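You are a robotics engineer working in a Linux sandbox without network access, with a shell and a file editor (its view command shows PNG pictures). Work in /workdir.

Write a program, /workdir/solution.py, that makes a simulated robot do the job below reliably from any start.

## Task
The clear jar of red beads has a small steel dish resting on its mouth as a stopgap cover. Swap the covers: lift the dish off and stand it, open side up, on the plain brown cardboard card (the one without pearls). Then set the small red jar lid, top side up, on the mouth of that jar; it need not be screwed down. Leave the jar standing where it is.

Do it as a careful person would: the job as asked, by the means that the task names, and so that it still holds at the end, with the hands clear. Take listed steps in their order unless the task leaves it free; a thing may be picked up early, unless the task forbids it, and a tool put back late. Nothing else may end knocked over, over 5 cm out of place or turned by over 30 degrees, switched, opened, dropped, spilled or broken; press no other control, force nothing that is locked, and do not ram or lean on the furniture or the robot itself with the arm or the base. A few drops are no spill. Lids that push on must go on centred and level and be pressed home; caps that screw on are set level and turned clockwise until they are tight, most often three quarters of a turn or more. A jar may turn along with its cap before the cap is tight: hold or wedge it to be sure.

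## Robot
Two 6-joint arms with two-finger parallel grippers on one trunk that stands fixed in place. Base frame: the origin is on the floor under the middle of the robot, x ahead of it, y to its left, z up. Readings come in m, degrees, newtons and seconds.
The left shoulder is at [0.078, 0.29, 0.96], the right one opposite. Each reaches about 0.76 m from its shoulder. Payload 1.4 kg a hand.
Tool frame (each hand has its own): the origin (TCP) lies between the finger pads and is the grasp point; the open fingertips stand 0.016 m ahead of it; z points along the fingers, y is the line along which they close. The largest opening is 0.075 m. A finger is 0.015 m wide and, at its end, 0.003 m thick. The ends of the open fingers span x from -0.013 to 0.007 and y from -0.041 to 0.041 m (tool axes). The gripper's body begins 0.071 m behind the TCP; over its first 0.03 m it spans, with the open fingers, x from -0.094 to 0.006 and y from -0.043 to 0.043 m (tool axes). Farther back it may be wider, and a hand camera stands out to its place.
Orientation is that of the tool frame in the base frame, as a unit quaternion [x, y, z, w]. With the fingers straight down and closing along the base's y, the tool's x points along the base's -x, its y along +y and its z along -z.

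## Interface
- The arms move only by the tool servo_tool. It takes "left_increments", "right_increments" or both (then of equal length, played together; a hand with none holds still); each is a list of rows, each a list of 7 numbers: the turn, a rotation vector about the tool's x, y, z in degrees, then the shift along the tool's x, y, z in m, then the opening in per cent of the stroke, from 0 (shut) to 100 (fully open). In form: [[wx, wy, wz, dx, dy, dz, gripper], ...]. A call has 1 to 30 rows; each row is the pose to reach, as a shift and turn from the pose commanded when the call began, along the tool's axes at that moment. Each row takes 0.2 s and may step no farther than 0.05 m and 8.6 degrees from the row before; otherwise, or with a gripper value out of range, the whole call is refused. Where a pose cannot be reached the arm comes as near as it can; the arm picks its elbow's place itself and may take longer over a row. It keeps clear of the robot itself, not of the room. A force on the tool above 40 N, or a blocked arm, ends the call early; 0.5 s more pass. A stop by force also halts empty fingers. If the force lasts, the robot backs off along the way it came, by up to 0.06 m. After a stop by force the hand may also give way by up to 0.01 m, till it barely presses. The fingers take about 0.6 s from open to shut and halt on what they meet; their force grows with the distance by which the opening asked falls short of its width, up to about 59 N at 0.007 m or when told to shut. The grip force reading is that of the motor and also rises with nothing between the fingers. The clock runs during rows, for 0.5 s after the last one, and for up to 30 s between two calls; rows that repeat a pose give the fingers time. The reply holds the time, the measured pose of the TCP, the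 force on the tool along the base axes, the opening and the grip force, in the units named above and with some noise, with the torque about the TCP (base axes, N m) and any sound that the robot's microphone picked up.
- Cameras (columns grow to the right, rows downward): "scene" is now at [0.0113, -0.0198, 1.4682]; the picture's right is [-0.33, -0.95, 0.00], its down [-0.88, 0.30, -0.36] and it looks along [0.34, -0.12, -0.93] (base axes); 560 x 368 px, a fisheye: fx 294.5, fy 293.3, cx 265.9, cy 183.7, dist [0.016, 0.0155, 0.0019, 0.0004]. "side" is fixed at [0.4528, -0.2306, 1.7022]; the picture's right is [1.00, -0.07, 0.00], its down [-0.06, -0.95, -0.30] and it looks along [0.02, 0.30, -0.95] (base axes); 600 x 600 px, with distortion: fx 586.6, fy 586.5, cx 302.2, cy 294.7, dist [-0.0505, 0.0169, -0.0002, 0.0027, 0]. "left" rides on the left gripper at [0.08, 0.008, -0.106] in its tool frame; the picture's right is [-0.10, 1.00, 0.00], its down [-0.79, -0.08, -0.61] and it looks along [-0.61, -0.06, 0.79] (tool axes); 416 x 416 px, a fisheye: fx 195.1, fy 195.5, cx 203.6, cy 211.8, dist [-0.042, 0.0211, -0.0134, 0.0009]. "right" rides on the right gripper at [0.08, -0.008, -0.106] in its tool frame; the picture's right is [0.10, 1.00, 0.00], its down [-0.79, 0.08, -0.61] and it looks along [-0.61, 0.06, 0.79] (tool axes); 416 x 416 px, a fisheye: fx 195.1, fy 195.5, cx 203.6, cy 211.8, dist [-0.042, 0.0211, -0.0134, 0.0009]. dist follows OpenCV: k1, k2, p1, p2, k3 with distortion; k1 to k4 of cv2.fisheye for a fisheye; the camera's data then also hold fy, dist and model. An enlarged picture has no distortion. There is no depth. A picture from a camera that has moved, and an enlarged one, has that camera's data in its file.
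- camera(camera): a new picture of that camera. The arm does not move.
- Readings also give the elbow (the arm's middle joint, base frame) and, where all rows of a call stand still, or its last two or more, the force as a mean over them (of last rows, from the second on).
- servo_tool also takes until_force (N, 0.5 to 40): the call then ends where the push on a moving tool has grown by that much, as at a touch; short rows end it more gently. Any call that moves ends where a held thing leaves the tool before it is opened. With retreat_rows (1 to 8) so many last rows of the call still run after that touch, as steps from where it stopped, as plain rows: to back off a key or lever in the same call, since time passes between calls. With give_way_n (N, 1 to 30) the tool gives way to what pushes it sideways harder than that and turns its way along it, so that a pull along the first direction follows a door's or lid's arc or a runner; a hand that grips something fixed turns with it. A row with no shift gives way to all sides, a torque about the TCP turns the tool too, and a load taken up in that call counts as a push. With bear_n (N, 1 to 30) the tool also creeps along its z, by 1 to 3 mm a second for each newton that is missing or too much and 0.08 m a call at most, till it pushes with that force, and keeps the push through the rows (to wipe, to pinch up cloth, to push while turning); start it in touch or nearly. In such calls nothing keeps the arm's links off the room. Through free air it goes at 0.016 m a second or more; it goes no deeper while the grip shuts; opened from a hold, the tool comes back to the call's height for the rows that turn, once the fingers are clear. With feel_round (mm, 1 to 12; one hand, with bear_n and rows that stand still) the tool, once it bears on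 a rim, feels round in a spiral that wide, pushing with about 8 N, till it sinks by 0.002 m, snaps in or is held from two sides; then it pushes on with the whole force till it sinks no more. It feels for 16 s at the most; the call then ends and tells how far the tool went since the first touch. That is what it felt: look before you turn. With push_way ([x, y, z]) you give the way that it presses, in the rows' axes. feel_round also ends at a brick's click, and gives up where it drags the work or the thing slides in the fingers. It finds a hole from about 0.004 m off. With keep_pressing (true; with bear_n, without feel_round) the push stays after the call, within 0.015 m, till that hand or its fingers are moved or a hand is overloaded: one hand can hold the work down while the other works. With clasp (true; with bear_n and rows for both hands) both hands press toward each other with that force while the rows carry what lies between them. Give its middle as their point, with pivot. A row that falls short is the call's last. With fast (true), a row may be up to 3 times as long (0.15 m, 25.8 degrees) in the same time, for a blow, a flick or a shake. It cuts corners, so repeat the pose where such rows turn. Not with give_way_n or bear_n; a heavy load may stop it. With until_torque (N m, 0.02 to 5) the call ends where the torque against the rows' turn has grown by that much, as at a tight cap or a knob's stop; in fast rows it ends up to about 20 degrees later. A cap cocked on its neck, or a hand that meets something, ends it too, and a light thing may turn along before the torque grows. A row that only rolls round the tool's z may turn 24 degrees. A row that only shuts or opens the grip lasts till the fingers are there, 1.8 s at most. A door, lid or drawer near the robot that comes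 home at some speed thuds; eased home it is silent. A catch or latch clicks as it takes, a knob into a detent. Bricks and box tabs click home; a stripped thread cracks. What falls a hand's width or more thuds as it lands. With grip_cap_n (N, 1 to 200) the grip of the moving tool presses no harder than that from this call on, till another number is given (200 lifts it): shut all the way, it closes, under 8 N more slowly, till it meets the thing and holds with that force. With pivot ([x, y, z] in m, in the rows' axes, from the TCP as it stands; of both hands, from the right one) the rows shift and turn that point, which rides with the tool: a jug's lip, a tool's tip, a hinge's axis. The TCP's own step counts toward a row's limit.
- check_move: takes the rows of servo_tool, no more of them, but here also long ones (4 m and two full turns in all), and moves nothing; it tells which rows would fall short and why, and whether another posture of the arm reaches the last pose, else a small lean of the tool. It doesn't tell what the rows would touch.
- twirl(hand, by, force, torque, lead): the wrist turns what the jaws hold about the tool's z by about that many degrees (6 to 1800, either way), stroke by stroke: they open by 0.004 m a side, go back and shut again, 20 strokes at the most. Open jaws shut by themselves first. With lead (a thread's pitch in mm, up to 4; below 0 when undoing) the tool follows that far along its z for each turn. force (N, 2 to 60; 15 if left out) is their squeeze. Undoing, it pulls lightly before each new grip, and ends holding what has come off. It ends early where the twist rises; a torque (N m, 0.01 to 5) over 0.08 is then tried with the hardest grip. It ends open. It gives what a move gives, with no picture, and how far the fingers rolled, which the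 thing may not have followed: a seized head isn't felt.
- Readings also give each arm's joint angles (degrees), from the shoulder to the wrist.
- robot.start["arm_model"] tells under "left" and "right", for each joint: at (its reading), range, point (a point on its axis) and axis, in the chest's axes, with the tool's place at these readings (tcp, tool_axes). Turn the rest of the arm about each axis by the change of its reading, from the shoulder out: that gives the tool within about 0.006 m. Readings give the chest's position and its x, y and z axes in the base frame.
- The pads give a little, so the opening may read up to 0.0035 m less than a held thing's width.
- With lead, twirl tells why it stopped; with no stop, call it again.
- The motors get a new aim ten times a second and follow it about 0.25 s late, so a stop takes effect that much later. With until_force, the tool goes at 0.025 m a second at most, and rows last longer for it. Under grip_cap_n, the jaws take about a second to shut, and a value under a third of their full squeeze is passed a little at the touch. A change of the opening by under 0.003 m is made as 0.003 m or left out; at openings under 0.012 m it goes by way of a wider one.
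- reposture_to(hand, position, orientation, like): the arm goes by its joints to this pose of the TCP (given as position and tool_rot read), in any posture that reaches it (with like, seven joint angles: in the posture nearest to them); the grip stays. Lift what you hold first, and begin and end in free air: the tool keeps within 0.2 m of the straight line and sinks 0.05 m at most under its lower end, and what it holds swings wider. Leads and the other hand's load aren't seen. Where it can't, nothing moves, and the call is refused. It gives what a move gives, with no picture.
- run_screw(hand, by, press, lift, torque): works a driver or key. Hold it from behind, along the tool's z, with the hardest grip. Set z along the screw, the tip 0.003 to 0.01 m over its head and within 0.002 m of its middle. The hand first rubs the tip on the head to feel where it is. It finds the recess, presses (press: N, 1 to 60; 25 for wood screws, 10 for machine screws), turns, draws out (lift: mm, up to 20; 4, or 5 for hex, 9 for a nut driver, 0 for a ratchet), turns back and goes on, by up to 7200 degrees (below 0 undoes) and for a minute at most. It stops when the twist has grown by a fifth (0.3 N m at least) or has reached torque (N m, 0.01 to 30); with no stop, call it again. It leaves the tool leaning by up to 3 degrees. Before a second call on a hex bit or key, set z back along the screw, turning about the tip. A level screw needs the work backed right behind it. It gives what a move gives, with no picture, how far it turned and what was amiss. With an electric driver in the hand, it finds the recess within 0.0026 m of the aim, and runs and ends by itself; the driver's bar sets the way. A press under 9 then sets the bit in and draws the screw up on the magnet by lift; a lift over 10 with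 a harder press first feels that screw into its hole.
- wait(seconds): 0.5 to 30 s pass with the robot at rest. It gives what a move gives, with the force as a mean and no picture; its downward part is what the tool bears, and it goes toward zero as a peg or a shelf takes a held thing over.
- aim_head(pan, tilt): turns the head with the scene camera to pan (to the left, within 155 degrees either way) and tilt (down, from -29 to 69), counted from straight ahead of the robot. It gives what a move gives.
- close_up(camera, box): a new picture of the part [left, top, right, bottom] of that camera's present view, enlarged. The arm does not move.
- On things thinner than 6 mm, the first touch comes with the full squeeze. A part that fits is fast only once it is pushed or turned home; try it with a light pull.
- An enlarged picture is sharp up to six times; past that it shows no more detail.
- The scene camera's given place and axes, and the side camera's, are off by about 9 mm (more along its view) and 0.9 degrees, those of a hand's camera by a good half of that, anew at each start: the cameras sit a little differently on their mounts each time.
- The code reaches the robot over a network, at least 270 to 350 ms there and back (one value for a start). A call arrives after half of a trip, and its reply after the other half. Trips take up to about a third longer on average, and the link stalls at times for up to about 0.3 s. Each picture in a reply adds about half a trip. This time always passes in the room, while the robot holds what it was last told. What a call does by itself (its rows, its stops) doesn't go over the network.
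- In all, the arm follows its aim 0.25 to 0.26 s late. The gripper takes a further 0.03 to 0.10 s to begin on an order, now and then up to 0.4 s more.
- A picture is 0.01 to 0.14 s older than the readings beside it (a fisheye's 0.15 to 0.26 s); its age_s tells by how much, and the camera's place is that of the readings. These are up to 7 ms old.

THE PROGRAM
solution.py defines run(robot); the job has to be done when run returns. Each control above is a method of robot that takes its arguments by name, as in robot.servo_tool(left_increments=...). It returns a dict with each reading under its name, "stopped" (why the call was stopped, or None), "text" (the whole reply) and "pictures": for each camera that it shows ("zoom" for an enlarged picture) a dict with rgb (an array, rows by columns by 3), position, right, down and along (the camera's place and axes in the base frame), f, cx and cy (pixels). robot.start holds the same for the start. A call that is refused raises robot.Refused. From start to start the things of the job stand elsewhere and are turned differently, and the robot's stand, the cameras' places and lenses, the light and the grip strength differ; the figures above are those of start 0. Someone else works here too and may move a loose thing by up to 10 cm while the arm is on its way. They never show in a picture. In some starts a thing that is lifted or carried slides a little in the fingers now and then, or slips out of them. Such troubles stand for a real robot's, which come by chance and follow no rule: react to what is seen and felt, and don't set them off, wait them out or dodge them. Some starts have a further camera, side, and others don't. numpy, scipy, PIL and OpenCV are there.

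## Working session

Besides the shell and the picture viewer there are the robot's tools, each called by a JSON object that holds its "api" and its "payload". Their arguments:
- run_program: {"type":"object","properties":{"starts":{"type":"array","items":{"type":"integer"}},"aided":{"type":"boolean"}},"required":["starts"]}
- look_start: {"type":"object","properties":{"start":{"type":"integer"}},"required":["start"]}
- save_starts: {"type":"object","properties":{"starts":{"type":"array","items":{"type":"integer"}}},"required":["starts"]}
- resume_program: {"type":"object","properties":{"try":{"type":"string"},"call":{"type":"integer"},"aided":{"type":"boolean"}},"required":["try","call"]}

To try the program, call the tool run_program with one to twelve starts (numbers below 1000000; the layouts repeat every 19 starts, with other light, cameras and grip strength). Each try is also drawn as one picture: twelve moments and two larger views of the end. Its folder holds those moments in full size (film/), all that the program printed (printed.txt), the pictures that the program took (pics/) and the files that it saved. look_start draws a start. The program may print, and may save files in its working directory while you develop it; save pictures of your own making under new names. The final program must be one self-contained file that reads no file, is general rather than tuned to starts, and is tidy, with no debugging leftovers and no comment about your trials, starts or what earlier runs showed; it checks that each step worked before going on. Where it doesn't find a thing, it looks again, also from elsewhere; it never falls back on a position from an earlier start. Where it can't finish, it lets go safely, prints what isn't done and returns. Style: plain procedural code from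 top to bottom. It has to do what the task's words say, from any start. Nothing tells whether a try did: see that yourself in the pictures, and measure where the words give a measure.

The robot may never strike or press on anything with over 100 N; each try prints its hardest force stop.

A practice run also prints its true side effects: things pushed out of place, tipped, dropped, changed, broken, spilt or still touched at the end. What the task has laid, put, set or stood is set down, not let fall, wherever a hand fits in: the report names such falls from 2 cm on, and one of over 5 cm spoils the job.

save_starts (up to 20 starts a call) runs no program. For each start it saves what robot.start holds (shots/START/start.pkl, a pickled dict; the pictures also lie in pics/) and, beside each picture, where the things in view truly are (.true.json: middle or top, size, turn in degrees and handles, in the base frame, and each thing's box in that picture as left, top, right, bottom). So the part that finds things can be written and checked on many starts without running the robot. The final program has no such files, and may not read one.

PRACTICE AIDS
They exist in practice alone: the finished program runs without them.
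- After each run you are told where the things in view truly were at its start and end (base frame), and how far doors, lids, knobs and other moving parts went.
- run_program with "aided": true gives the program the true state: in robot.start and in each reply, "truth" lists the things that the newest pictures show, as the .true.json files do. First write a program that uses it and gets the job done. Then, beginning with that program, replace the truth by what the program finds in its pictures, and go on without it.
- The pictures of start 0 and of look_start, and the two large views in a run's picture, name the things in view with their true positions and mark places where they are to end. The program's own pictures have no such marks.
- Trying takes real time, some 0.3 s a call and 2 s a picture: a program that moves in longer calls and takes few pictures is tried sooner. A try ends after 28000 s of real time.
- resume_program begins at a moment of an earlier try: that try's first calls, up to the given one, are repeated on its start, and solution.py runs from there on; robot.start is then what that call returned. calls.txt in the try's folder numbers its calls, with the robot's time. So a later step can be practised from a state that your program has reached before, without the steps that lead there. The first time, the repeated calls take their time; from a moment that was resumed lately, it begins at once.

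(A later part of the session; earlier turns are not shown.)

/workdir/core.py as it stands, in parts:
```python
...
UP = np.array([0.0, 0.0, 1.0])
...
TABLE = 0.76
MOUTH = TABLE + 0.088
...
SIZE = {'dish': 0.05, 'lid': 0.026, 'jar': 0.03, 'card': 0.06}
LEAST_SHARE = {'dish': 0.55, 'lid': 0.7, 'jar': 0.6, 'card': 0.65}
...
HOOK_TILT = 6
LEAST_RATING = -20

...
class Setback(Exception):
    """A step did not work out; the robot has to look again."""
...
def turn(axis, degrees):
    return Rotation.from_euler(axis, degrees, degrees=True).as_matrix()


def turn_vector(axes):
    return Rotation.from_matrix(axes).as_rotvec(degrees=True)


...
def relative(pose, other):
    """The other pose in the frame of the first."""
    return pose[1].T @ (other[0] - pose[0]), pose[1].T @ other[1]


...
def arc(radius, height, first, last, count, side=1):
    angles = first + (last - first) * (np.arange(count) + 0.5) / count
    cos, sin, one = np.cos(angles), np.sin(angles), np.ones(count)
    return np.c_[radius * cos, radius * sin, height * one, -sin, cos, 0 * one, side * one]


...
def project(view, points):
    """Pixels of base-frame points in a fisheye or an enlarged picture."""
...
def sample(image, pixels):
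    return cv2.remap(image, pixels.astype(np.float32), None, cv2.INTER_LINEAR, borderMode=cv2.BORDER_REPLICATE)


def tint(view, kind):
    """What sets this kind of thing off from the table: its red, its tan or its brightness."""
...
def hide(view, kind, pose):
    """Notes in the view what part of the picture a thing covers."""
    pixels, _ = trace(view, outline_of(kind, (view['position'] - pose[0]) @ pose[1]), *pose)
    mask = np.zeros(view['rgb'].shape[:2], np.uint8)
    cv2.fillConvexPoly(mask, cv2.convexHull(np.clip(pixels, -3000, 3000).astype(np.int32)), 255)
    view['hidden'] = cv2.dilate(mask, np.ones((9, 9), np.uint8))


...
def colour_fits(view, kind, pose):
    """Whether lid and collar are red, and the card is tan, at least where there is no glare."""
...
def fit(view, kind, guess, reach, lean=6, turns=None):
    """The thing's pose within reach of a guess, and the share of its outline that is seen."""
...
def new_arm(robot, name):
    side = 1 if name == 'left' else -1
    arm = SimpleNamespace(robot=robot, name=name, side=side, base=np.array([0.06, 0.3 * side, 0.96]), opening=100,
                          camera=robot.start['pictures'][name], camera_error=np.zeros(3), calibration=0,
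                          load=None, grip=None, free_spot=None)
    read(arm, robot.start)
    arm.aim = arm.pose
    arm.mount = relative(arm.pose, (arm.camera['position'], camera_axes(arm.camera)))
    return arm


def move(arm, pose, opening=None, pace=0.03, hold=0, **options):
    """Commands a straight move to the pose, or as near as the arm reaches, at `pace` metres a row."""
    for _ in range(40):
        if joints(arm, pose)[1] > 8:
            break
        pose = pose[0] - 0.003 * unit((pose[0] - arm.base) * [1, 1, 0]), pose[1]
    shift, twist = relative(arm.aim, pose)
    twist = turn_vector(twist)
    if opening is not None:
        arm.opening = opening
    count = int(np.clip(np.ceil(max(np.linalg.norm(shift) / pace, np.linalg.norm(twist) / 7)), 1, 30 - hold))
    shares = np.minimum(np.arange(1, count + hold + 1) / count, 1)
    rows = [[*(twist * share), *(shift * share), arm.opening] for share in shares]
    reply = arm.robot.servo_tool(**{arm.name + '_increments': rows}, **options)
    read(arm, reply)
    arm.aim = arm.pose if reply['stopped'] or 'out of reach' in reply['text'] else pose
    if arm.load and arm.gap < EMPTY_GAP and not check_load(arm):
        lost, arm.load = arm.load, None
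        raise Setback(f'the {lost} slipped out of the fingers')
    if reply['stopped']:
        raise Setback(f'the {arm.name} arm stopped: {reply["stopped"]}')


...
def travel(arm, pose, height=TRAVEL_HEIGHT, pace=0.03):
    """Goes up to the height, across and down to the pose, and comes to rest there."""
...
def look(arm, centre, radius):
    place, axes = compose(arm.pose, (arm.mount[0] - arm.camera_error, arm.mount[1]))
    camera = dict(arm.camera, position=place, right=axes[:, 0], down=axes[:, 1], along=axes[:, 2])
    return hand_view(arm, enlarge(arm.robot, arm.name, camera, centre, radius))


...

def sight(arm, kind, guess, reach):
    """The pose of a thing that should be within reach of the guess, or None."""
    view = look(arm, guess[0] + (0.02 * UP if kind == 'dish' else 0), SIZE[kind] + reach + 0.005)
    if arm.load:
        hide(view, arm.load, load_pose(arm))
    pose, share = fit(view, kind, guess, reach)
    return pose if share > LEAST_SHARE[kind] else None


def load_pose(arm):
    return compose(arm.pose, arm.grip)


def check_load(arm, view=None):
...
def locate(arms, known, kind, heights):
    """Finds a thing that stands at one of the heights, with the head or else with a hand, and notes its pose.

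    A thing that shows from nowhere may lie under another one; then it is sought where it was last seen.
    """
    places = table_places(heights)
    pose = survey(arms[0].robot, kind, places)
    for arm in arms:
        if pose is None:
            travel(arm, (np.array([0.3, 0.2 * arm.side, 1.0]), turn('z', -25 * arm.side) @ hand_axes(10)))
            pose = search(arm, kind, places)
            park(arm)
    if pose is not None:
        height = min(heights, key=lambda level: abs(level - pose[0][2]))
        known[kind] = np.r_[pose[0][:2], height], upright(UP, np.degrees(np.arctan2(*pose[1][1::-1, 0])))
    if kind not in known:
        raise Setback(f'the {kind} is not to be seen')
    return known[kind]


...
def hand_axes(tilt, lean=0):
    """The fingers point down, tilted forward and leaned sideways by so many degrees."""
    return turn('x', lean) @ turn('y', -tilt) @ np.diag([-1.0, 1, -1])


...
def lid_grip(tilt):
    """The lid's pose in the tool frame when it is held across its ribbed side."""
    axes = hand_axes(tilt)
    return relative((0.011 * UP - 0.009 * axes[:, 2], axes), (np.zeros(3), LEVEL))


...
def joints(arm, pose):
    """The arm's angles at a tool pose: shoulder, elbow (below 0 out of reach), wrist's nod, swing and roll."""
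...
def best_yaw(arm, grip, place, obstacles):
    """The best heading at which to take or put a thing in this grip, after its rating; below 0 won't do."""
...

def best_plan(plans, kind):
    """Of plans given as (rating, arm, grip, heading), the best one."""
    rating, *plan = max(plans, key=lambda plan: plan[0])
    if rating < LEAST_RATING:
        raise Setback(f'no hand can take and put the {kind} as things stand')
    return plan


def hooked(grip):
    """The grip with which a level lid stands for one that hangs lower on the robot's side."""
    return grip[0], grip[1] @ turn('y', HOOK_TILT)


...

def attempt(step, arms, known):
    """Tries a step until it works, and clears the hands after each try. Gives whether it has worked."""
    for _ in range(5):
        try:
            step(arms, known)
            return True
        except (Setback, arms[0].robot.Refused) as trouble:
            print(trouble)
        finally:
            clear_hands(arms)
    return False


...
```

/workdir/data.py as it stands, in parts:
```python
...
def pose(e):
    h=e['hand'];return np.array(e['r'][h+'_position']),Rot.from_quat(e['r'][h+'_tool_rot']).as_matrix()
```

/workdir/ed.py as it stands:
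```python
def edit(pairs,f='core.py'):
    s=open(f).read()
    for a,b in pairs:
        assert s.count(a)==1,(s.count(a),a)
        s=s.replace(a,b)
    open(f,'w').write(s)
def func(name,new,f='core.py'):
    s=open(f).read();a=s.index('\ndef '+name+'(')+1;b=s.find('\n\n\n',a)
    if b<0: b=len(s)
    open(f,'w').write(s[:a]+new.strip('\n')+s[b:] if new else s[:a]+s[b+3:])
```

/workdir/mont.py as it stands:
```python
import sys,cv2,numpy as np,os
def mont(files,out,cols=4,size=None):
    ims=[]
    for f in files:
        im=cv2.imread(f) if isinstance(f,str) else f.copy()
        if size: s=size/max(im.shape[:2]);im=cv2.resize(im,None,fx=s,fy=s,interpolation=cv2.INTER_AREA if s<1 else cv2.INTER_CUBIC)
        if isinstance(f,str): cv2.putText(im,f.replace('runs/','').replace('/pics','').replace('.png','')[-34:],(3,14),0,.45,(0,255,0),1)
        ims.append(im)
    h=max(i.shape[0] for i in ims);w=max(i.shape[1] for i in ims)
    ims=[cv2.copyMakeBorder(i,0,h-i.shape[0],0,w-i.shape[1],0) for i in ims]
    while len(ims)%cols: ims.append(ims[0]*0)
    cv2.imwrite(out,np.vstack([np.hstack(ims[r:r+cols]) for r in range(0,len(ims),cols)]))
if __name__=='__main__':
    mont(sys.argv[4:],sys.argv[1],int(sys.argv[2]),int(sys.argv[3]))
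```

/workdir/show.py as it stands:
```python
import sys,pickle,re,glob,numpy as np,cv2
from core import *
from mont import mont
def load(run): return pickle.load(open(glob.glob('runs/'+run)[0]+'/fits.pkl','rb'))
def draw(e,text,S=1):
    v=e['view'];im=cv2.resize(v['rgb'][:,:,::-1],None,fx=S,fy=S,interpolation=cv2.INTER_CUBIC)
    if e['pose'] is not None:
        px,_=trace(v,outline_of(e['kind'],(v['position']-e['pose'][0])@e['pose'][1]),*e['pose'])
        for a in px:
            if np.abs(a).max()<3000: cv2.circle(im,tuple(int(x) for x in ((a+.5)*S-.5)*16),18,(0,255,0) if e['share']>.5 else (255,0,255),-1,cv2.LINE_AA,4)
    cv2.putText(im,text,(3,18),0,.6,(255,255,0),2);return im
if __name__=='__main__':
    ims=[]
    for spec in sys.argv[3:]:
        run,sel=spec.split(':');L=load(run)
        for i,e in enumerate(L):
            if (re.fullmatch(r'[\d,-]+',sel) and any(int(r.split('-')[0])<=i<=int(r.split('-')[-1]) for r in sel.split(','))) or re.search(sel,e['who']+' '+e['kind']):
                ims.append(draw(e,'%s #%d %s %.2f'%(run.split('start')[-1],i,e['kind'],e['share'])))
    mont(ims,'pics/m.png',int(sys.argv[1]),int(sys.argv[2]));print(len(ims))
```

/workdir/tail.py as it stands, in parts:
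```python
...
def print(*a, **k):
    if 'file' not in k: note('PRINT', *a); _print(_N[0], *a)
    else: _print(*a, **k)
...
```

View /workdir/pics/m.png

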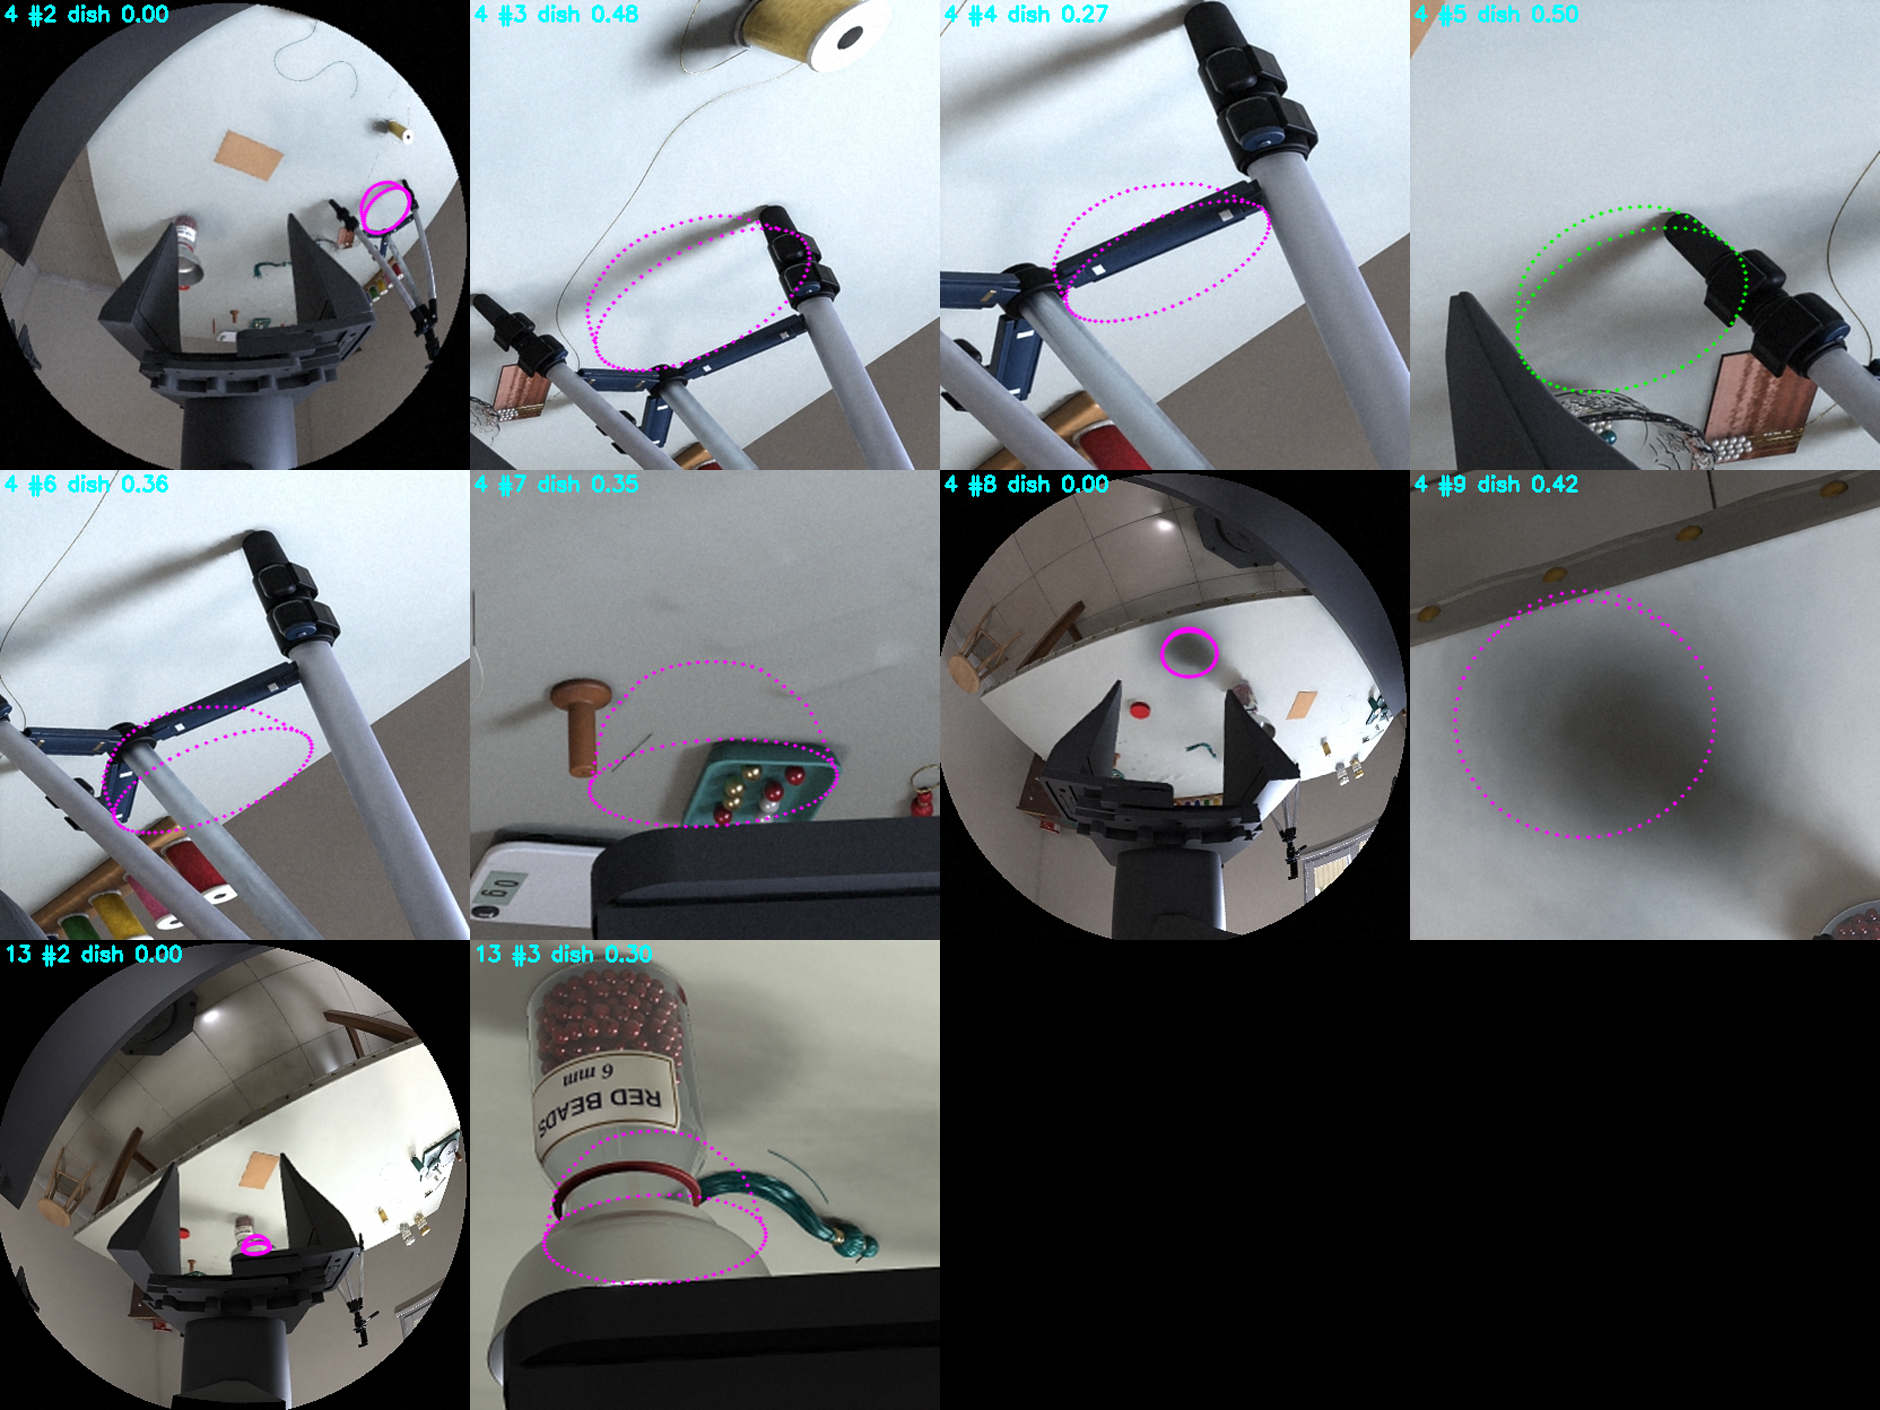

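```bash
cd /workdir && cat pl.py; cat > pl2.py <<'E'
import pickle,numpy as np
from core import *
np.set_printoptions(precision=0,suppress=True,linewidth=170)
L=pickle.load(open('lay.pkl','rb'))
arms=[SimpleNamespace(name=n,base=np.array([.06,.3*s,.96])) for n,s in(('left',1),('right',-1))]
def plans(lid,jar,dish):
    ob=[(jar,.03),(dish+.04*UP,.05)];out=[]
    for arm in arms:
        ps=[]
        for tilt in range(20,48,3):
            g=lid_grip(tilt);take,yaw=best_yaw(arm,g,lid,ob);put,_=best_yaw(arm,hooked(g),jar,[])
            ps.append((min(take,put)-.3*abs(tilt-29)+.1*put,tilt,take,put))
        out.append(max(ps))
    return out
for k in range(19):
    l=L[k];lid=np.r_[l['jar lid']['centre'][:2],TABLE];jar=np.r_[l['red bead jar']['centre'][:2],MOUTH];card=np.r_[l['plain winding card']['centre'][:2],TABLE]
    p=plans(lid,jar,card)
    s='%2d lid %s jar %s'%(k,lid[:2]*1000,jar[:2]*1000)+'  L %s R %s'%tuple(np.array(x) for x in p)
    if max(p)[0]<32:
        for e in ((.02,0),(0,.02),(0,-.02),(.014,.014),(.014,-.014)):
            e=np.r_[e,0];q=plans(lid+e,jar+e,card);s+=' | %d(%d) %d(%d)'%(q[0][0],q[0][1],q[1][0],q[1][1])
    print(s)
E
python pl2.py
```

```text
import pickle,numpy as np
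from types import SimpleNamespace
from core import *
L=pickle.load(open('lay.pkl','rb'))
arms=[SimpleNamespace(name=n,side=s,base=np.array([.06,.3*s,.96])) for n,s in (('left',1),('right',-1))]
def lidplan(lid,jar,dish):
    ob=[(jar,.03),(dish+.04*UP,.05)];P=[];T=[]
    for arm in arms:
        for tilt in range(20,48,3):
            g=lid_grip(tilt);take,_=best_yaw(arm,g,lid,ob);put,_=best_yaw(arm,hooked(g),jar,[])
            P.append((min(take,put),take,put,arm.name,tilt))
    return max(P),max(p[1] for p in P),max(p[2] for p in P)
def dishplan(jar,card):
    ob=[(jar,.03)];P=[]
    for arm in arms:
        for tilt in range(15,46,5):
            for side in (1,-1):
                g=dish_grip(tilt,side);take,_=best_yaw(arm,g,jar,[]);put,_=best_yaw(arm,g,card,ob)
                P.append((min(take,put),take,put,arm.name,tilt))
    return max(P),max(p[1] for p in P),max(p[2] for p in P)
rng=np.random.default_rng(0)
if __name__=='__main__':
  for k in range(19):
    t=L[k];lid=np.r_[t['jar lid']['centre'][:2],TABLE];jar=np.r_[t['red bead jar']['centre'][:2],MOUTH];card=np.r_[t['plain winding card']['centre'][:2],TABLE]
    s='%2d lid %3.0f dish %3.0f |'%(k,lidplan(lid,jar,card)[0][0],dishplan(jar,card)[0][0])
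    for what in ('lid','jar','card'):
        r=''
        for a in range(0,360,60):
            d=.08*turn('z',a)[:,0]
            l,j,c=lid+d*(what=='lid'),jar+d*(what=='jar'),card+d*(what=='card')
            if apart(l,j)<.06 or apart(j,c)<.085: r+='_';continue
            ps=([lidplan(l,j,c)] if what!='card' else [])+([dishplan(j,c)] if what!='lid' else [])
            r+='.' if min(p[0][0] for p in ps)>0 else 's' if min(min(p[1:]) for p in ps)>0 else 'X'
        s+=' %s %s'%(what,r)
    print(s,flush=True)
 0 lid [ 706. -157.] jar [576.  26.]  L [-66.  47. -65.  40.] R [19. 47. 21. 40.] | -75(47) -4(47) | -60(47) 15(47) | -72(47) 22(47) | -68(47) 1(47) | -76(47) 9(47)
 1 lid [ 612. -179.] jar [501. -37.]  L [-35.  47. -34.  40.] R [43. 32. 40. 40.]
 2 lid [ 572. -148.] jar [363.  11.]  L [-2. 47. -1. 40.] R [44. 29. 40. 40.]
 3 lid [ 544. -119.] jar [481.  58.]  L [27. 44. 28. 40.] R [44. 29. 40. 40.]
 4 lid [ 569. -145.] jar [412.  19.]  L [ 5. 47.  7. 40.] R [44. 29. 40. 40.]
 5 lid [ 599. -193.] jar [530.  33.]  L [-35.  47. -34.  40.] R [42. 35. 40. 40.]
 6 lid [566. -13.] jar [419.  65.]  L [35. 44. 36. 40.] R [41. 38. 40. 40.]
 7 lid [ 526. -195.] jar [510. -84.]  L [-3. 47. -2. 40.] R [37. 32. 34. 40.]
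 8 lid [ 680. -185.] jar [532. -86.]  L [-64.  47. -63.  40.] R [33. 44. 33. 40.]
 9 lid [596. -54.] jar [486.  75.]  L [23. 47. 25. 40.] R [41. 38. 40. 40.]
10 lid [646.  -9.] jar [568. 119.]  L [19. 47. 20. 40.] R [23. 47. 26. 27.] | -1(47) 7(47) | 22(47) 13(47) | 10(47) 26(47) | 13(47) 6(47) | -4(47) 18(47)
11 lid [ 560. -136.] jar [399.  34.]  L [18. 47. 19. 40.] R [44. 29. 40. 40.]
12 lid [551. -56.] jar [465. -40.]  L [-4. 32. -7. 40.] R [11. 20. 10. 40.] | -8(35) 7(23) | 1(29) 7(23) | -7(35) 11(20) | -3(32) 7(23) | -8(35) 10(20)
13 lid [ 600. -149.] jar [654.  31.]  L [-23.  47. -21.  31.] R [ 5. 47. 28.  9.] | -31(47) -22(47) | -16(47) -19(47) | -29(47) 14(47) | -24(47) -23(47) | -33(47) -4(47)
14 lid [578. -12.] jar [453.  84.]  L [31. 44. 32. 40.] R [41. 38. 40. 40.]
15 lid [ 627. -203.] jar [509. -59.]  L [-49.  47. -47.  40.] R [42. 35. 40. 40.]
16 lid [633. -18.] jar [549.  52.]  L [-3. 47. -1. 40.] R [13. 47. 14. 40.] | -8(47) 9(44) | 0(41) 9(41) | -9(47) 14(38) | -5(44) 8(44) | -13(47) 10(47)
17 lid [ 633. -138.] jar [450.  71.]  L [-31.  47. -29.  40.] R [40. 41. 40. 40.]
18 lid [628.  48.] jar [577. 184.]  L [37. 44. 37. 40.] R [-28.  47.  17. -20.]
```

```bash
cd /workdir && grep -n "FAULT\|PRINT\|PICK\|INSPECT\|inspect" runs/016_start14/notes.txt | cut -c1-200 | head -30; grep -n "FAULT\|PRINT\|PICK\|INSPECT\|inspect" runs/016_start17/notes.txt | cut -c1-200 | head -30; grep "sight<sight lid" runs/016_start14/notes.txt | sed -n '7,12p' | cut -c1-200;  grep "sight<sight lid" runs/016_start17/notes.txt | sed -n '7,12p' | cut -c1-200
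```

```text
1:0 PRINT fault ('cock', 0.009, 0.0)
10:12 PICK dish left [454.8 102.2 848. ] yaw -27 tilt 28 grip [ 15.  -34.9  40.2] ease 67
26:27 PICKED [ 15.2 -32.3  38.9]
48:49 fit 20 inspect<inspect dish share 0.86 at [323.1 247.9 765.9] moved [ 1.4 -0.9 -2. ] tilt [-1.4  0.9] err [ 6.1 -1.1  4.4] 0
49:49 fit 21 inspect<inspect card share 1.00 at [322.8 248.5 768.2] moved [-0.2  0.6  2.4] tilt [-1.9  0.8] err [3.8 0.5 6.2] 0
50:49 INSPECT dish 0.6 -2.4 0.6
58:60 PICK lid right [579.6   6.6 760. ] yaw 31 tilt 41 grip [ 7.2  0.  17.3] ease 45
76:77 PICKED [ 6.1  2.3 15.8]
81:81 FAULT ('cock', 0.009, 0.0)
108:96 fit 47 inspect<inspect lid share 0.72 at [457.9  90.6 843.8] moved [ 2.8  0.4 -6.7] tilt [-2.9 -1.5] err [-77.1 -39.4  84.3] 180
109:96 fit 48 inspect<inspect jar share 0.32 at [460.5  82.8 863.1] moved [ 2.6 -7.7 12.8] tilt [-2.8 -0.1] err [ 7.5 -1.2 15.1] 0
110:96 PRINT the lid is not to be seen on the jar
119:108 PICK lid left [536.9 149.4 760. ] yaw -18 tilt 20 grip [ 3.8  0.  19.3] ease 51
137:125 PICKED [ 3.2 -0.2 17.8]
460:295 PRINT the lid does not go onto the neck
486:324 PICK lid left [540.1 146.2 760. ] yaw -18 tilt 20 grip [ 3.8  0.  19.3] ease 49
504:341 PICKED [ 2.9 -0.5 16.7]
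839:517 PRINT the lid does not go onto the neck
864:545 PICK lid left [542.8 144.7 760. ] yaw -18 tilt 20 grip [ 3.8  0.  19.3] ease 48
880:560 PICKED [ 3.2  0.5 19.9]
1195:726 PRINT the lid does not go onto the neck
1220:754 PICK lid left [545.4 142.6 760. ] yaw -18 tilt 23 grip [ 4.3  0.  19.1] ease 52
1238:771 PICKED [ 3.3  0.5 17.5]
1553:937 PRINT the lid does not go onto the neck
1575:958 PRINT Not done: the dish is on the card, but the lid is not on the jar.
1:0 PRINT fault ('cock', 0, 0.008)
10:12 PICK dish left [456.4  66.6 848. ] yaw -30 tilt 28 grip [ 15.  -34.9  40.2] ease 61
26:27 PICKED [ 16.6 -31.8  39.9]
49:50 fit 20 inspect<inspect dish share 0.92 at [408.3 245.7 755.8] moved [ 5.2  1.6 -0.7] tilt [ 2.  -0.9] err [-1.7 -2.3 -5.7] 0
50:50 fit 21 inspect<inspect card share 1.00 at [402.9 244.6 756.3] moved [-5.5 -1.   0.5] tilt [ 1.2 -0.7] err [-2.1 -0.4 -5.7] 0
51:50 INSPECT dish 5.6 -0.4 0.9
59:61 PICK lid right [ 638.3 -145.8  760. ] yaw 15 tilt 41 grip [ 7.2  0.  17.3] ease 47
77:78 PICKED [ 7.3 -0.2 15.5]
82:82 FAULT ('cock', 0, 0.008)
109:97 fit 47 inspect<inspect lid share 0.69 at [447.7  78.3 840.3] moved [-1.1  2.3 -6.7] tilt [ 0.6 -3.1] err [ 35.7 -75.7  80.8] 180
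110:97 fit 48 inspect<inspect jar share 0.19 at [445.1  79.4 845.7] moved [-2.6  1.1 -1.1] tilt [ 0.8 -1.8] err [-4.9  8.4 -2.3] 0
111:97 PRINT the lid is not to be seen on the jar
120:109 PICK lid right [417.4 149.1 760. ] yaw 71 tilt 26 grip [ 4.8  0.  18.9] ease 23
138:126 PICKED [ 4.5 -0.2 15.8]
473:302 PRINT the lid does not go onto the neck
499:331 PICK lid right [420.  146.8 760. ] yaw 61 tilt 26 grip [ 4.8  0.  18.9] ease 26
519:350 PICKED [ 6.5  0.5 17.4]
862:530 PRINT the lid does not go onto the neck
889:560 PICK lid left [425.1 149.4 760. ] yaw 58 tilt 29 grip [ 5.3  0.  18.6] ease 32
907:577 PICKED [ 5.8  2.  17.7]
1089:672 PRINT the left hand is held up by something
1114:700 PICK lid right [424.4 143.2 760. ] yaw 71 tilt 26 grip [ 4.8  0.  18.9] ease 23
1126:711 PRINT the lid is not where it was
1130:714 PRINT Not done: the dish is on the card, but the lid is not on the jar.
75 fit 32 sight<sight lid share 0.90 at [578.7  -8.6 768.8] moved [-0.6  1.5 -0.1] tilt [-2.6  0.3] err [0.7 3.4 9.3] 0
111 fit 54 sight<sight lid share 0.98 at [542.2 120.8 766.6] moved [  5.4 -28.6   6.6] tilt [-2.2  1.6] err [ 7.2 -9.2  7.1] 180
113 fit 55 sight<sight lid share 0.94 at [540.  119.9 765.8] moved [-2.2 -0.9 -0.7] tilt [-1.7  2.2] err [  5.  -10.1   6.3] 180
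115 fit 56 sight<sight lid share 0.92 at [538.9 120.9 765. ] moved [-1.1  1.  -0.9] tilt [-1.7  2.3] err [ 3.9 -9.1  5.5] 180
117 fit 57 sight<sight lid share 0.96 at [538.  123.3 764.6] moved [-0.8  2.4 -0.4] tilt [-1.9  2.6] err [ 3.  -6.7  5.1] 180
119 fit 58 sight<sight lid share 0.96 at [537.4 125.  764.7] moved [-0.6  1.8  0.1] tilt [-1.6  2.3] err [ 2.4 -5.   5.2] 180
76 fit 32 sight<sight lid share 0.89 at [ 633.2 -137.2  764.8] moved [ 0.1 -0.2  0.2] tilt [-0.4 -2.4] err [0.2 0.8 5.3] 0
112 fit 54 sight<sight lid share 0.79 at [408.7 167.2 761.9] moved [-8.7 18.1  1.9] tilt [ 1.2 -0.1] err [-3.3 13.2  2.4] 180
114 fit 55 sight<sight lid share 0.91 at [406.9 163.9 767.2] moved [-1.8 -3.3  5.3] tilt [ 1.3 -2.5] err [-5.1  9.9  7.7] 180
116 fit 56 sight<sight lid share 0.88 at [409.3 158.9 767. ] moved [ 2.4 -5.1 -0.2] tilt [ 1.2 -2.5] err [-2.7  4.9  7.5] 180
118 fit 57 sight<sight lid share 0.94 at [410.1 158.  767.7] moved [ 0.8 -0.9  0.7] tilt [ 1.4 -2.6] err [-1.9  4.   8.2] 180
120 fit 58 sight<sight lid share 0.91 at [409.8 157.9 767.3] moved [-0.3 -0.  -0.4] tilt [ 1.6 -2.5] err [-2.2  3.9  7.8] 180
```

```bash
cd /workdir && python show.py 4 470 016_start14:47,49,50,54,57 016_start17:47,50,54,57 016_start14:23,27,30 
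```

```text
12
```

View /workdir/pics/m.png

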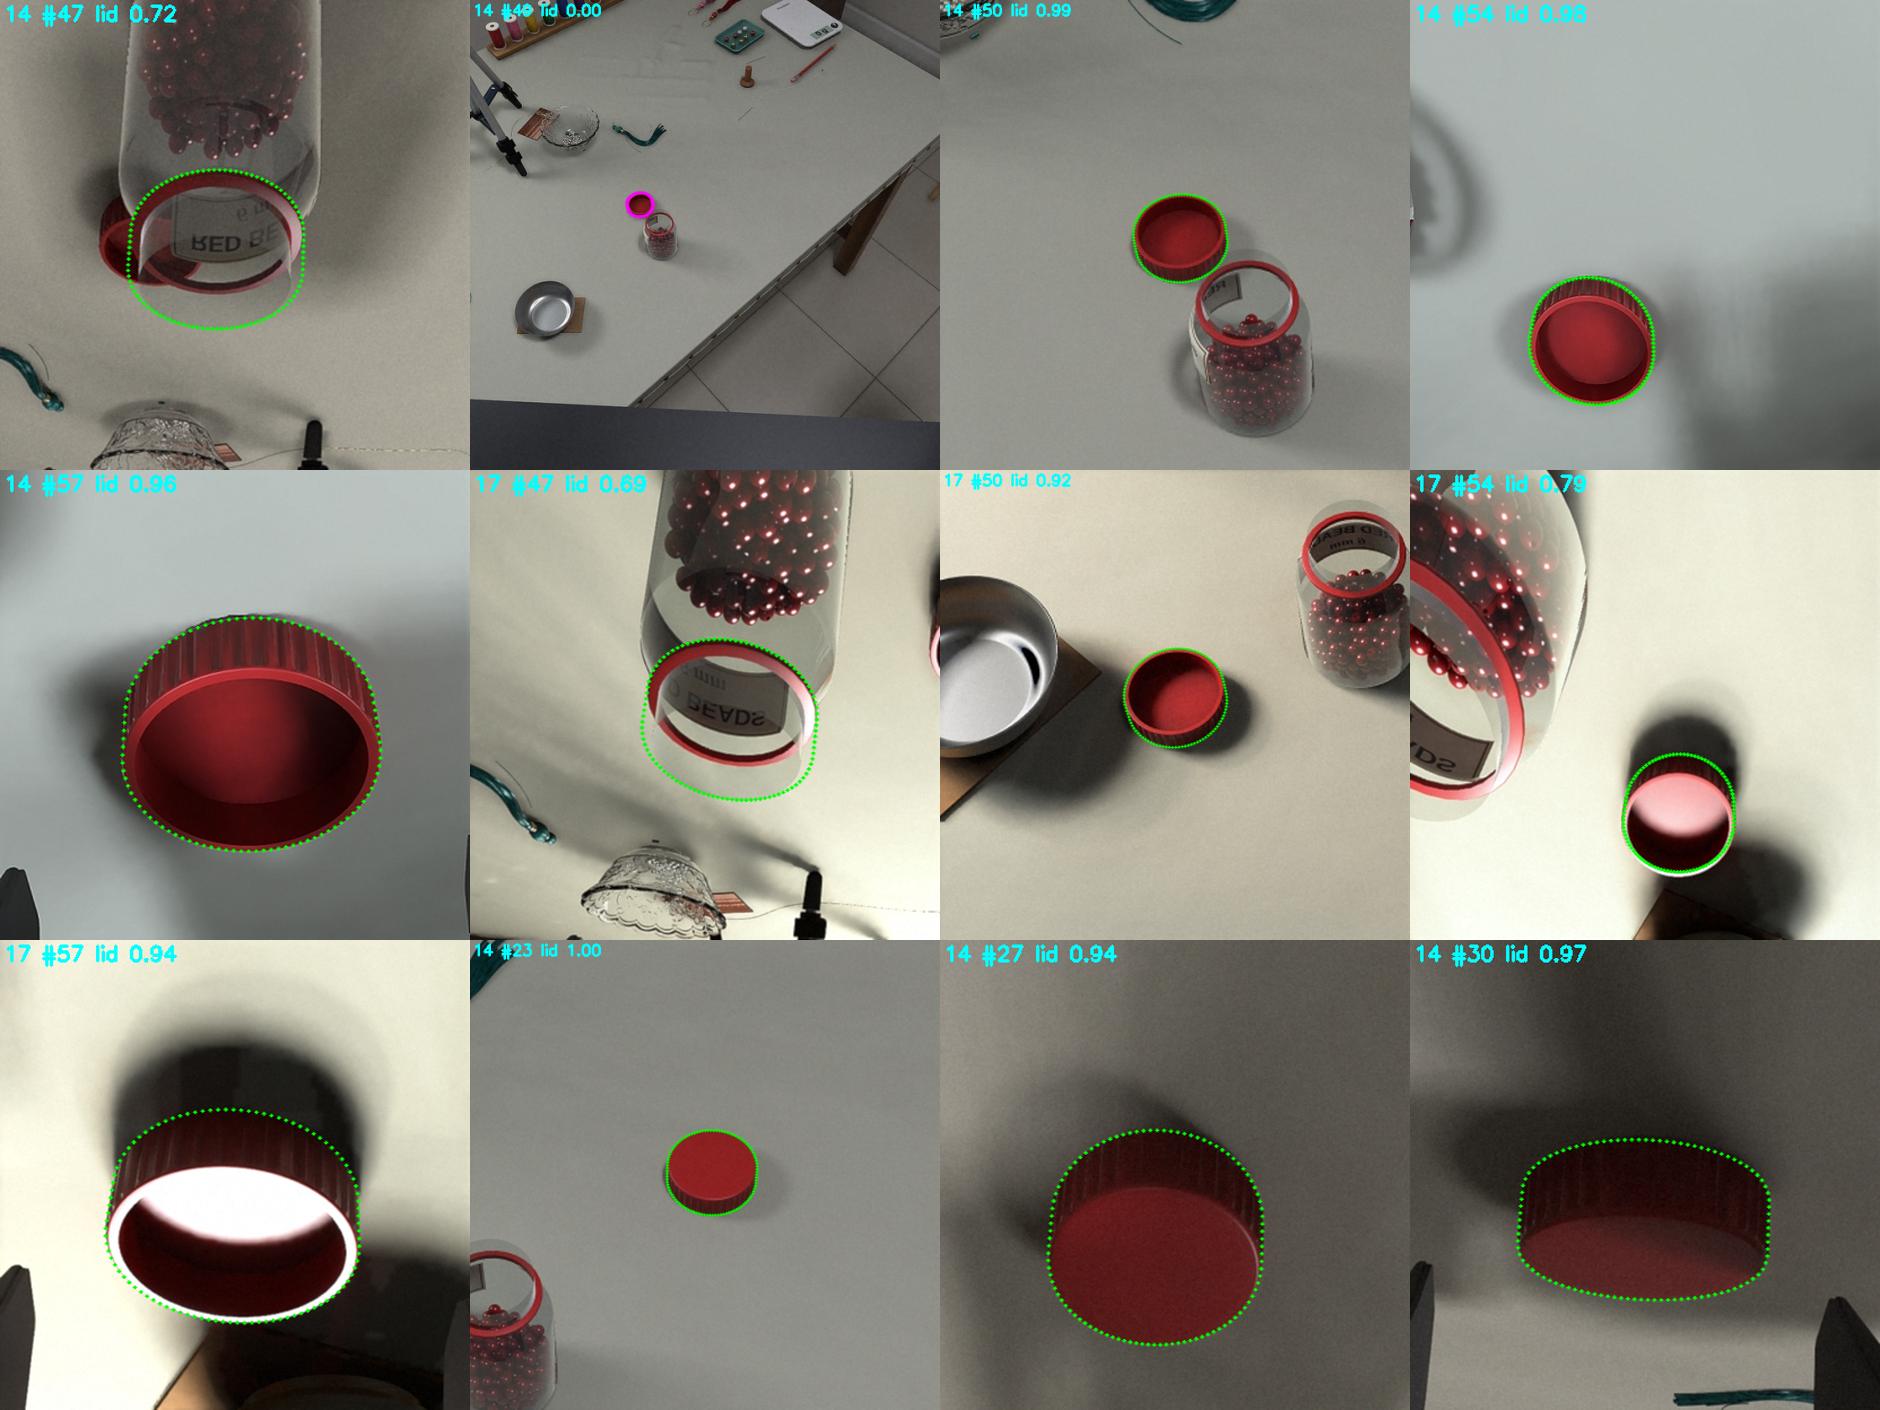

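```bash
cd /workdir && cat > t8.py <<'E'
import glob,pickle,numpy as np,cv2
from core import *
def hollow(view,pose):
    far=np.arctan2(*((pose[0]-view['position'])@pose[1])[1::-1])
    red=view['rgb'][:,:,0].astype(np.float32)
    rim,within=(sample(red,project(view,pose[0]+arc(radius,0.013,far-1.2,far+1.2,24)[:,:3]@pose[1].T)[None]) for radius in (0.0208,0.017))
    return np.median(within/(rim+1))
up=[];dn=[]
for f in sorted(glob.glob('runs/01[2356]_*/fits.pkl')):
    for i,e in enumerate(pickle.load(open(f,'rb'))):
        if e['kind']=='lid' and e['share']>.7 and e['who'].startswith('sight') and e.get('truth'):
            (dn if e['truth'].get('tilt',0)>90 else up).append((round(float(hollow(e['view'],e['pose'])),2),f[5:17],i,e['reach']))
print(len(up),sorted(up)[:12]);print(len(dn),sorted(dn)[::-1][:22])
E
python t8.py
```

```text
256 [(0.94, '012_start10/', 32, 0.01), (0.95, '012_start13/', 31, 0.01), (0.95, '013_start33/', 29, 0.01), (0.96, '012_start10/', 31, 0.01), (0.96, '012_start13/', 32, 0.01), (0.96, '013_start31/', 30, 0.01), (0.96, '013_start31/', 31, 0.01), (0.96, '013_start31/', 32, 0.01), (0.96, '013_start33/', 28, 0.01), (0.96, '015_start13/', 40, 0.01), (0.97, '012_start10/', 30, 0.01), (0.97, '012_start13/', 33, 0.01)]
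53 [(0.89, '016_start17/', 240, 0.01), (0.88, '016_start17/', 427, 0.01), (0.87, '016_start17/', 428, 0.01), (0.87, '016_start17/', 242, 0.01), (0.84, '016_start17/', 426, 0.01), (0.79, '016_start17/', 423, 0.01), (0.78, '016_start17/', 425, 0.01), (0.78, '016_start17/', 424, 0.01), (0.77, '016_start17/', 422, 0.04), (0.77, '016_start17/', 54, 0.04), (0.75, '016_start17/', 526, 0.04), (0.72, '016_start17/', 235, 0.04), (0.5, '016_start14/', 58, 0.01), (0.49, '016_start14/', 233, 0.01), (0.47, '016_start14/', 59, 0.01), (0.46, '016_start14/', 584, 0.01), (0.46, '016_start14/', 414, 0.01), (0.46, '016_start14/', 234, 0.01), (0.46, '016_start14/', 60, 0.01), (0.45, '016_start14/', 586, 0.01), (0.45, '016_start14/', 583, 0.01), (0.45, '016_start14/', 415, 0.01)]
```

```bash
cd /workdir && sed -i "s/red=view\['rgb'\]\[:,:,0\].astype(np.float32)/red=view['rgb'].mean(2).astype(np.float32)/; s/far-1.2,far+1.2/far-.8,far+.8/; s/(0.0208,0.017)/(0.021,0.016)/" t8.py && python t8.py
```

```text
256 [(0.8, '012_start10/', 32, 0.01), (0.8, '013_start33/', 28, 0.01), (0.81, '012_start0/f', 35, 0.01), (0.81, '012_start10/', 31, 0.01), (0.81, '013_start33/', 29, 0.01), (0.82, '012_start0/f', 34, 0.01), (0.82, '012_start10/', 30, 0.01), (0.82, '013_start34/', 30, 0.01), (0.83, '012_start0/f', 32, 0.01), (0.83, '012_start0/f', 33, 0.01), (0.85, '013_start34/', 29, 0.01), (0.85, '015_start14/', 29, 0.01)]
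53 [(0.74, '016_start17/', 428, 0.01), (0.74, '016_start17/', 427, 0.01), (0.71, '016_start17/', 426, 0.01), (0.71, '016_start17/', 240, 0.01), (0.7, '016_start17/', 423, 0.01), (0.68, '016_start17/', 422, 0.04), (0.64, '016_start17/', 425, 0.01), (0.64, '016_start17/', 424, 0.01), (0.61, '016_start17/', 242, 0.01), (0.56, '016_start17/', 526, 0.04), (0.54, '016_start17/', 235, 0.04), (0.53, '016_start17/', 54, 0.04), (0.35, '016_start14/', 55, 0.01), (0.34, '016_start14/', 581, 0.01), (0.34, '016_start14/', 230, 0.01), (0.33, '016_start14/', 582, 0.01), (0.33, '016_start14/', 411, 0.01), (0.33, '016_start14/', 231, 0.01), (0.32, '016_start14/', 583, 0.01), (0.32, '016_start14/', 412, 0.01), (0.32, '016_start14/', 56, 0.01), (0.31, '016_start14/', 57, 0.01)]
```

```bash
cd /workdir && cp core.py core_v3.py && python - <<'E'
from ed import *
edit([
("LEAST_RATING = -20","LEAST_RATING = -35"),
("""    shift, twist = relative(arm.aim, pose)
    twist = turn_vector(twist)
    if opening""","""    shift, twist = relative(arm.aim, pose)
    twist = turn_vector(twist)
    if min(joints(arm, pose)[1], joints(arm, arm.aim)[1]) < 40:  # a nearly straight arm is slow to come to rest
        hold = max(hold, 8 if np.linalg.norm(shift) > 0.008 else 2)
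    if opening"""),
("""                          load=None, grip=None, free_spot=None)""","""                          load=None, grip=None, free_spot=None, tries=0)"""),
("""            travel(arm, (np.array([0.3, 0.2 * arm.side, 1.0]), turn('z', -25 * arm.side) @ hand_axes(10)))""",
 """            travel(arm, (np.array([0.34, 0.18 * arm.side, 1.03]), turn('z', -25 * arm.side) @ hand_axes(45)))"""),
("""def attempt(step, arms, known):
    \"\"\"Tries a step until it works, and clears the hands after each try. Gives whether it has worked.\"\"\"
""","""def attempt(step, arms, known):
    \"\"\"Tries a step until it works, and clears the hands after each try. Gives whether it has worked.\"\"\"
    for arm in arms:
        arm.tries = 0
"""),
])
func('best_plan','''
def best_plan(plans, kind):
    """Of plans given as (rating, arm, grip, heading), the best one. An arm counts less the more it has tried."""
    plans = [plan for plan in plans if plan[0] >= LEAST_RATING]
    if not plans:
        raise Setback(f'no hand can take and put the {kind} as things stand')
    _, arm, grip, yaw = max(plans, key=lambda plan: plan[0] - 12 * plan[1].tries)
    arm.tries += 1
    return arm, grip, yaw
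''')
func('sight','''
def sight(arm, kind, guess, reach):
    """The pose of a thing that should be within reach of the guess, or None if a second, wider look misses it too."""
    for span in (reach, 0.04):
        view = look(arm, guess[0] + (0.02 * UP if kind == 'dish' else 0), SIZE[kind] + span + 0.005)
        if arm.load:
            hide(view, arm.load, load_pose(arm))
        pose, share = fit(view, kind, guess, span)
        if share > LEAST_SHARE[kind] and colour_fits(view, kind, pose):
            return pose
        arm.robot.wait(seconds=1)
    return None
''')
E
cat > t9.py <<'E'
import glob,pickle,numpy as np,cv2
from core import *
def val(view,kind,pose):
    rings = {'lid': [(0.018, 0.013), (0.018, 0.004)], 'card': [(0.025, 0)], 'jar': [(0.0215, -0.014)]}
    points = np.vstack([arc(radius, height, 0, 2 * np.pi, 24)[:, :3] for radius, height in rings[kind]])
    pixels = project(view, pose[0] + points @ pose[1].T)[None]
    return np.percentile(sample(tint(view, kind), pixels), 75)
R={}
for f in sorted(glob.glob('runs/01[2356]_*/fits.pkl')):
    for i,e in enumerate(pickle.load(open(f,'rb'))):
        if e['kind'] in('lid','jar','card') and e['share']>LEAST_SHARE[e['kind']] and e['who'].startswith(('sight','inspect')):
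            R.setdefault((e['kind'],e['who'][:5]),[]).append((round(float(val(e['view'],e['kind'],e['pose'])),2),f[5:16],i))
for k,v in R.items(): print(k,len(v),sorted(v)[:10])
E
python t9.py
```

```text
('card', 'sight') 100 [(0.3, '016_start16', 19), (0.31, '012_start1/', 18), (0.31, '012_start3/', 17), (0.32, '012_start10', 21), (0.32, '012_start6/', 17), (0.32, '013_start23', 17), (0.32, '013_start24', 17), (0.32, '015_start1/', 21), (0.32, '016_start5/', 26), (0.33, '012_start0/', 21)]
('lid', 'sight') 309 [(0.06, '015_start15', 35), (0.11, '012_start3/', 82), (0.16, '012_start13', 67), (0.32, '012_start13', 31), (0.32, '013_start33', 29), (0.32, '015_start13', 39), (0.32, '015_start14', 28), (0.32, '015_start14', 29), (0.32, '015_start15', 37), (0.33, '012_start10', 32)]
('jar', 'sight') 69 [(0.08, '015_start13', 43), (0.09, '012_start13', 36), (0.29, '013_start33', 31), (0.31, '015_start11', 40), (0.32, '015_start14', 31), (0.33, '012_start0/', 37), (0.34, '012_start6/', 30), (0.34, '013_start23', 30), (0.34, '016_start14', 34), (0.35, '012_start1/', 31)]
('card', 'inspe') 7 [(0.01, '016_start14', 21), (0.03, '016_start12', 23), (0.05, '016_start9/', 21), (0.18, '016_start5/', 28), (0.21, '016_start16', 21), (0.28, '016_start13', 27), (0.35, '016_start17', 21)]
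('lid', 'inspe') 4 [(0.13, '016_start14', 47), (0.35, '016_start12', 83), (0.35, '016_start5/', 69), (0.35, '016_start9/', 81)]
('jar', 'inspe') 3 [(0.35, '016_start12', 84), (0.35, '016_start5/', 70), (0.35, '016_start9/', 82)]
```

```bash
cd /workdir && python show.py 3 500 015_start13:43 012_start13:36,67 015_start15:35 012_start3:82 013_start33:31
```

```text
6
```

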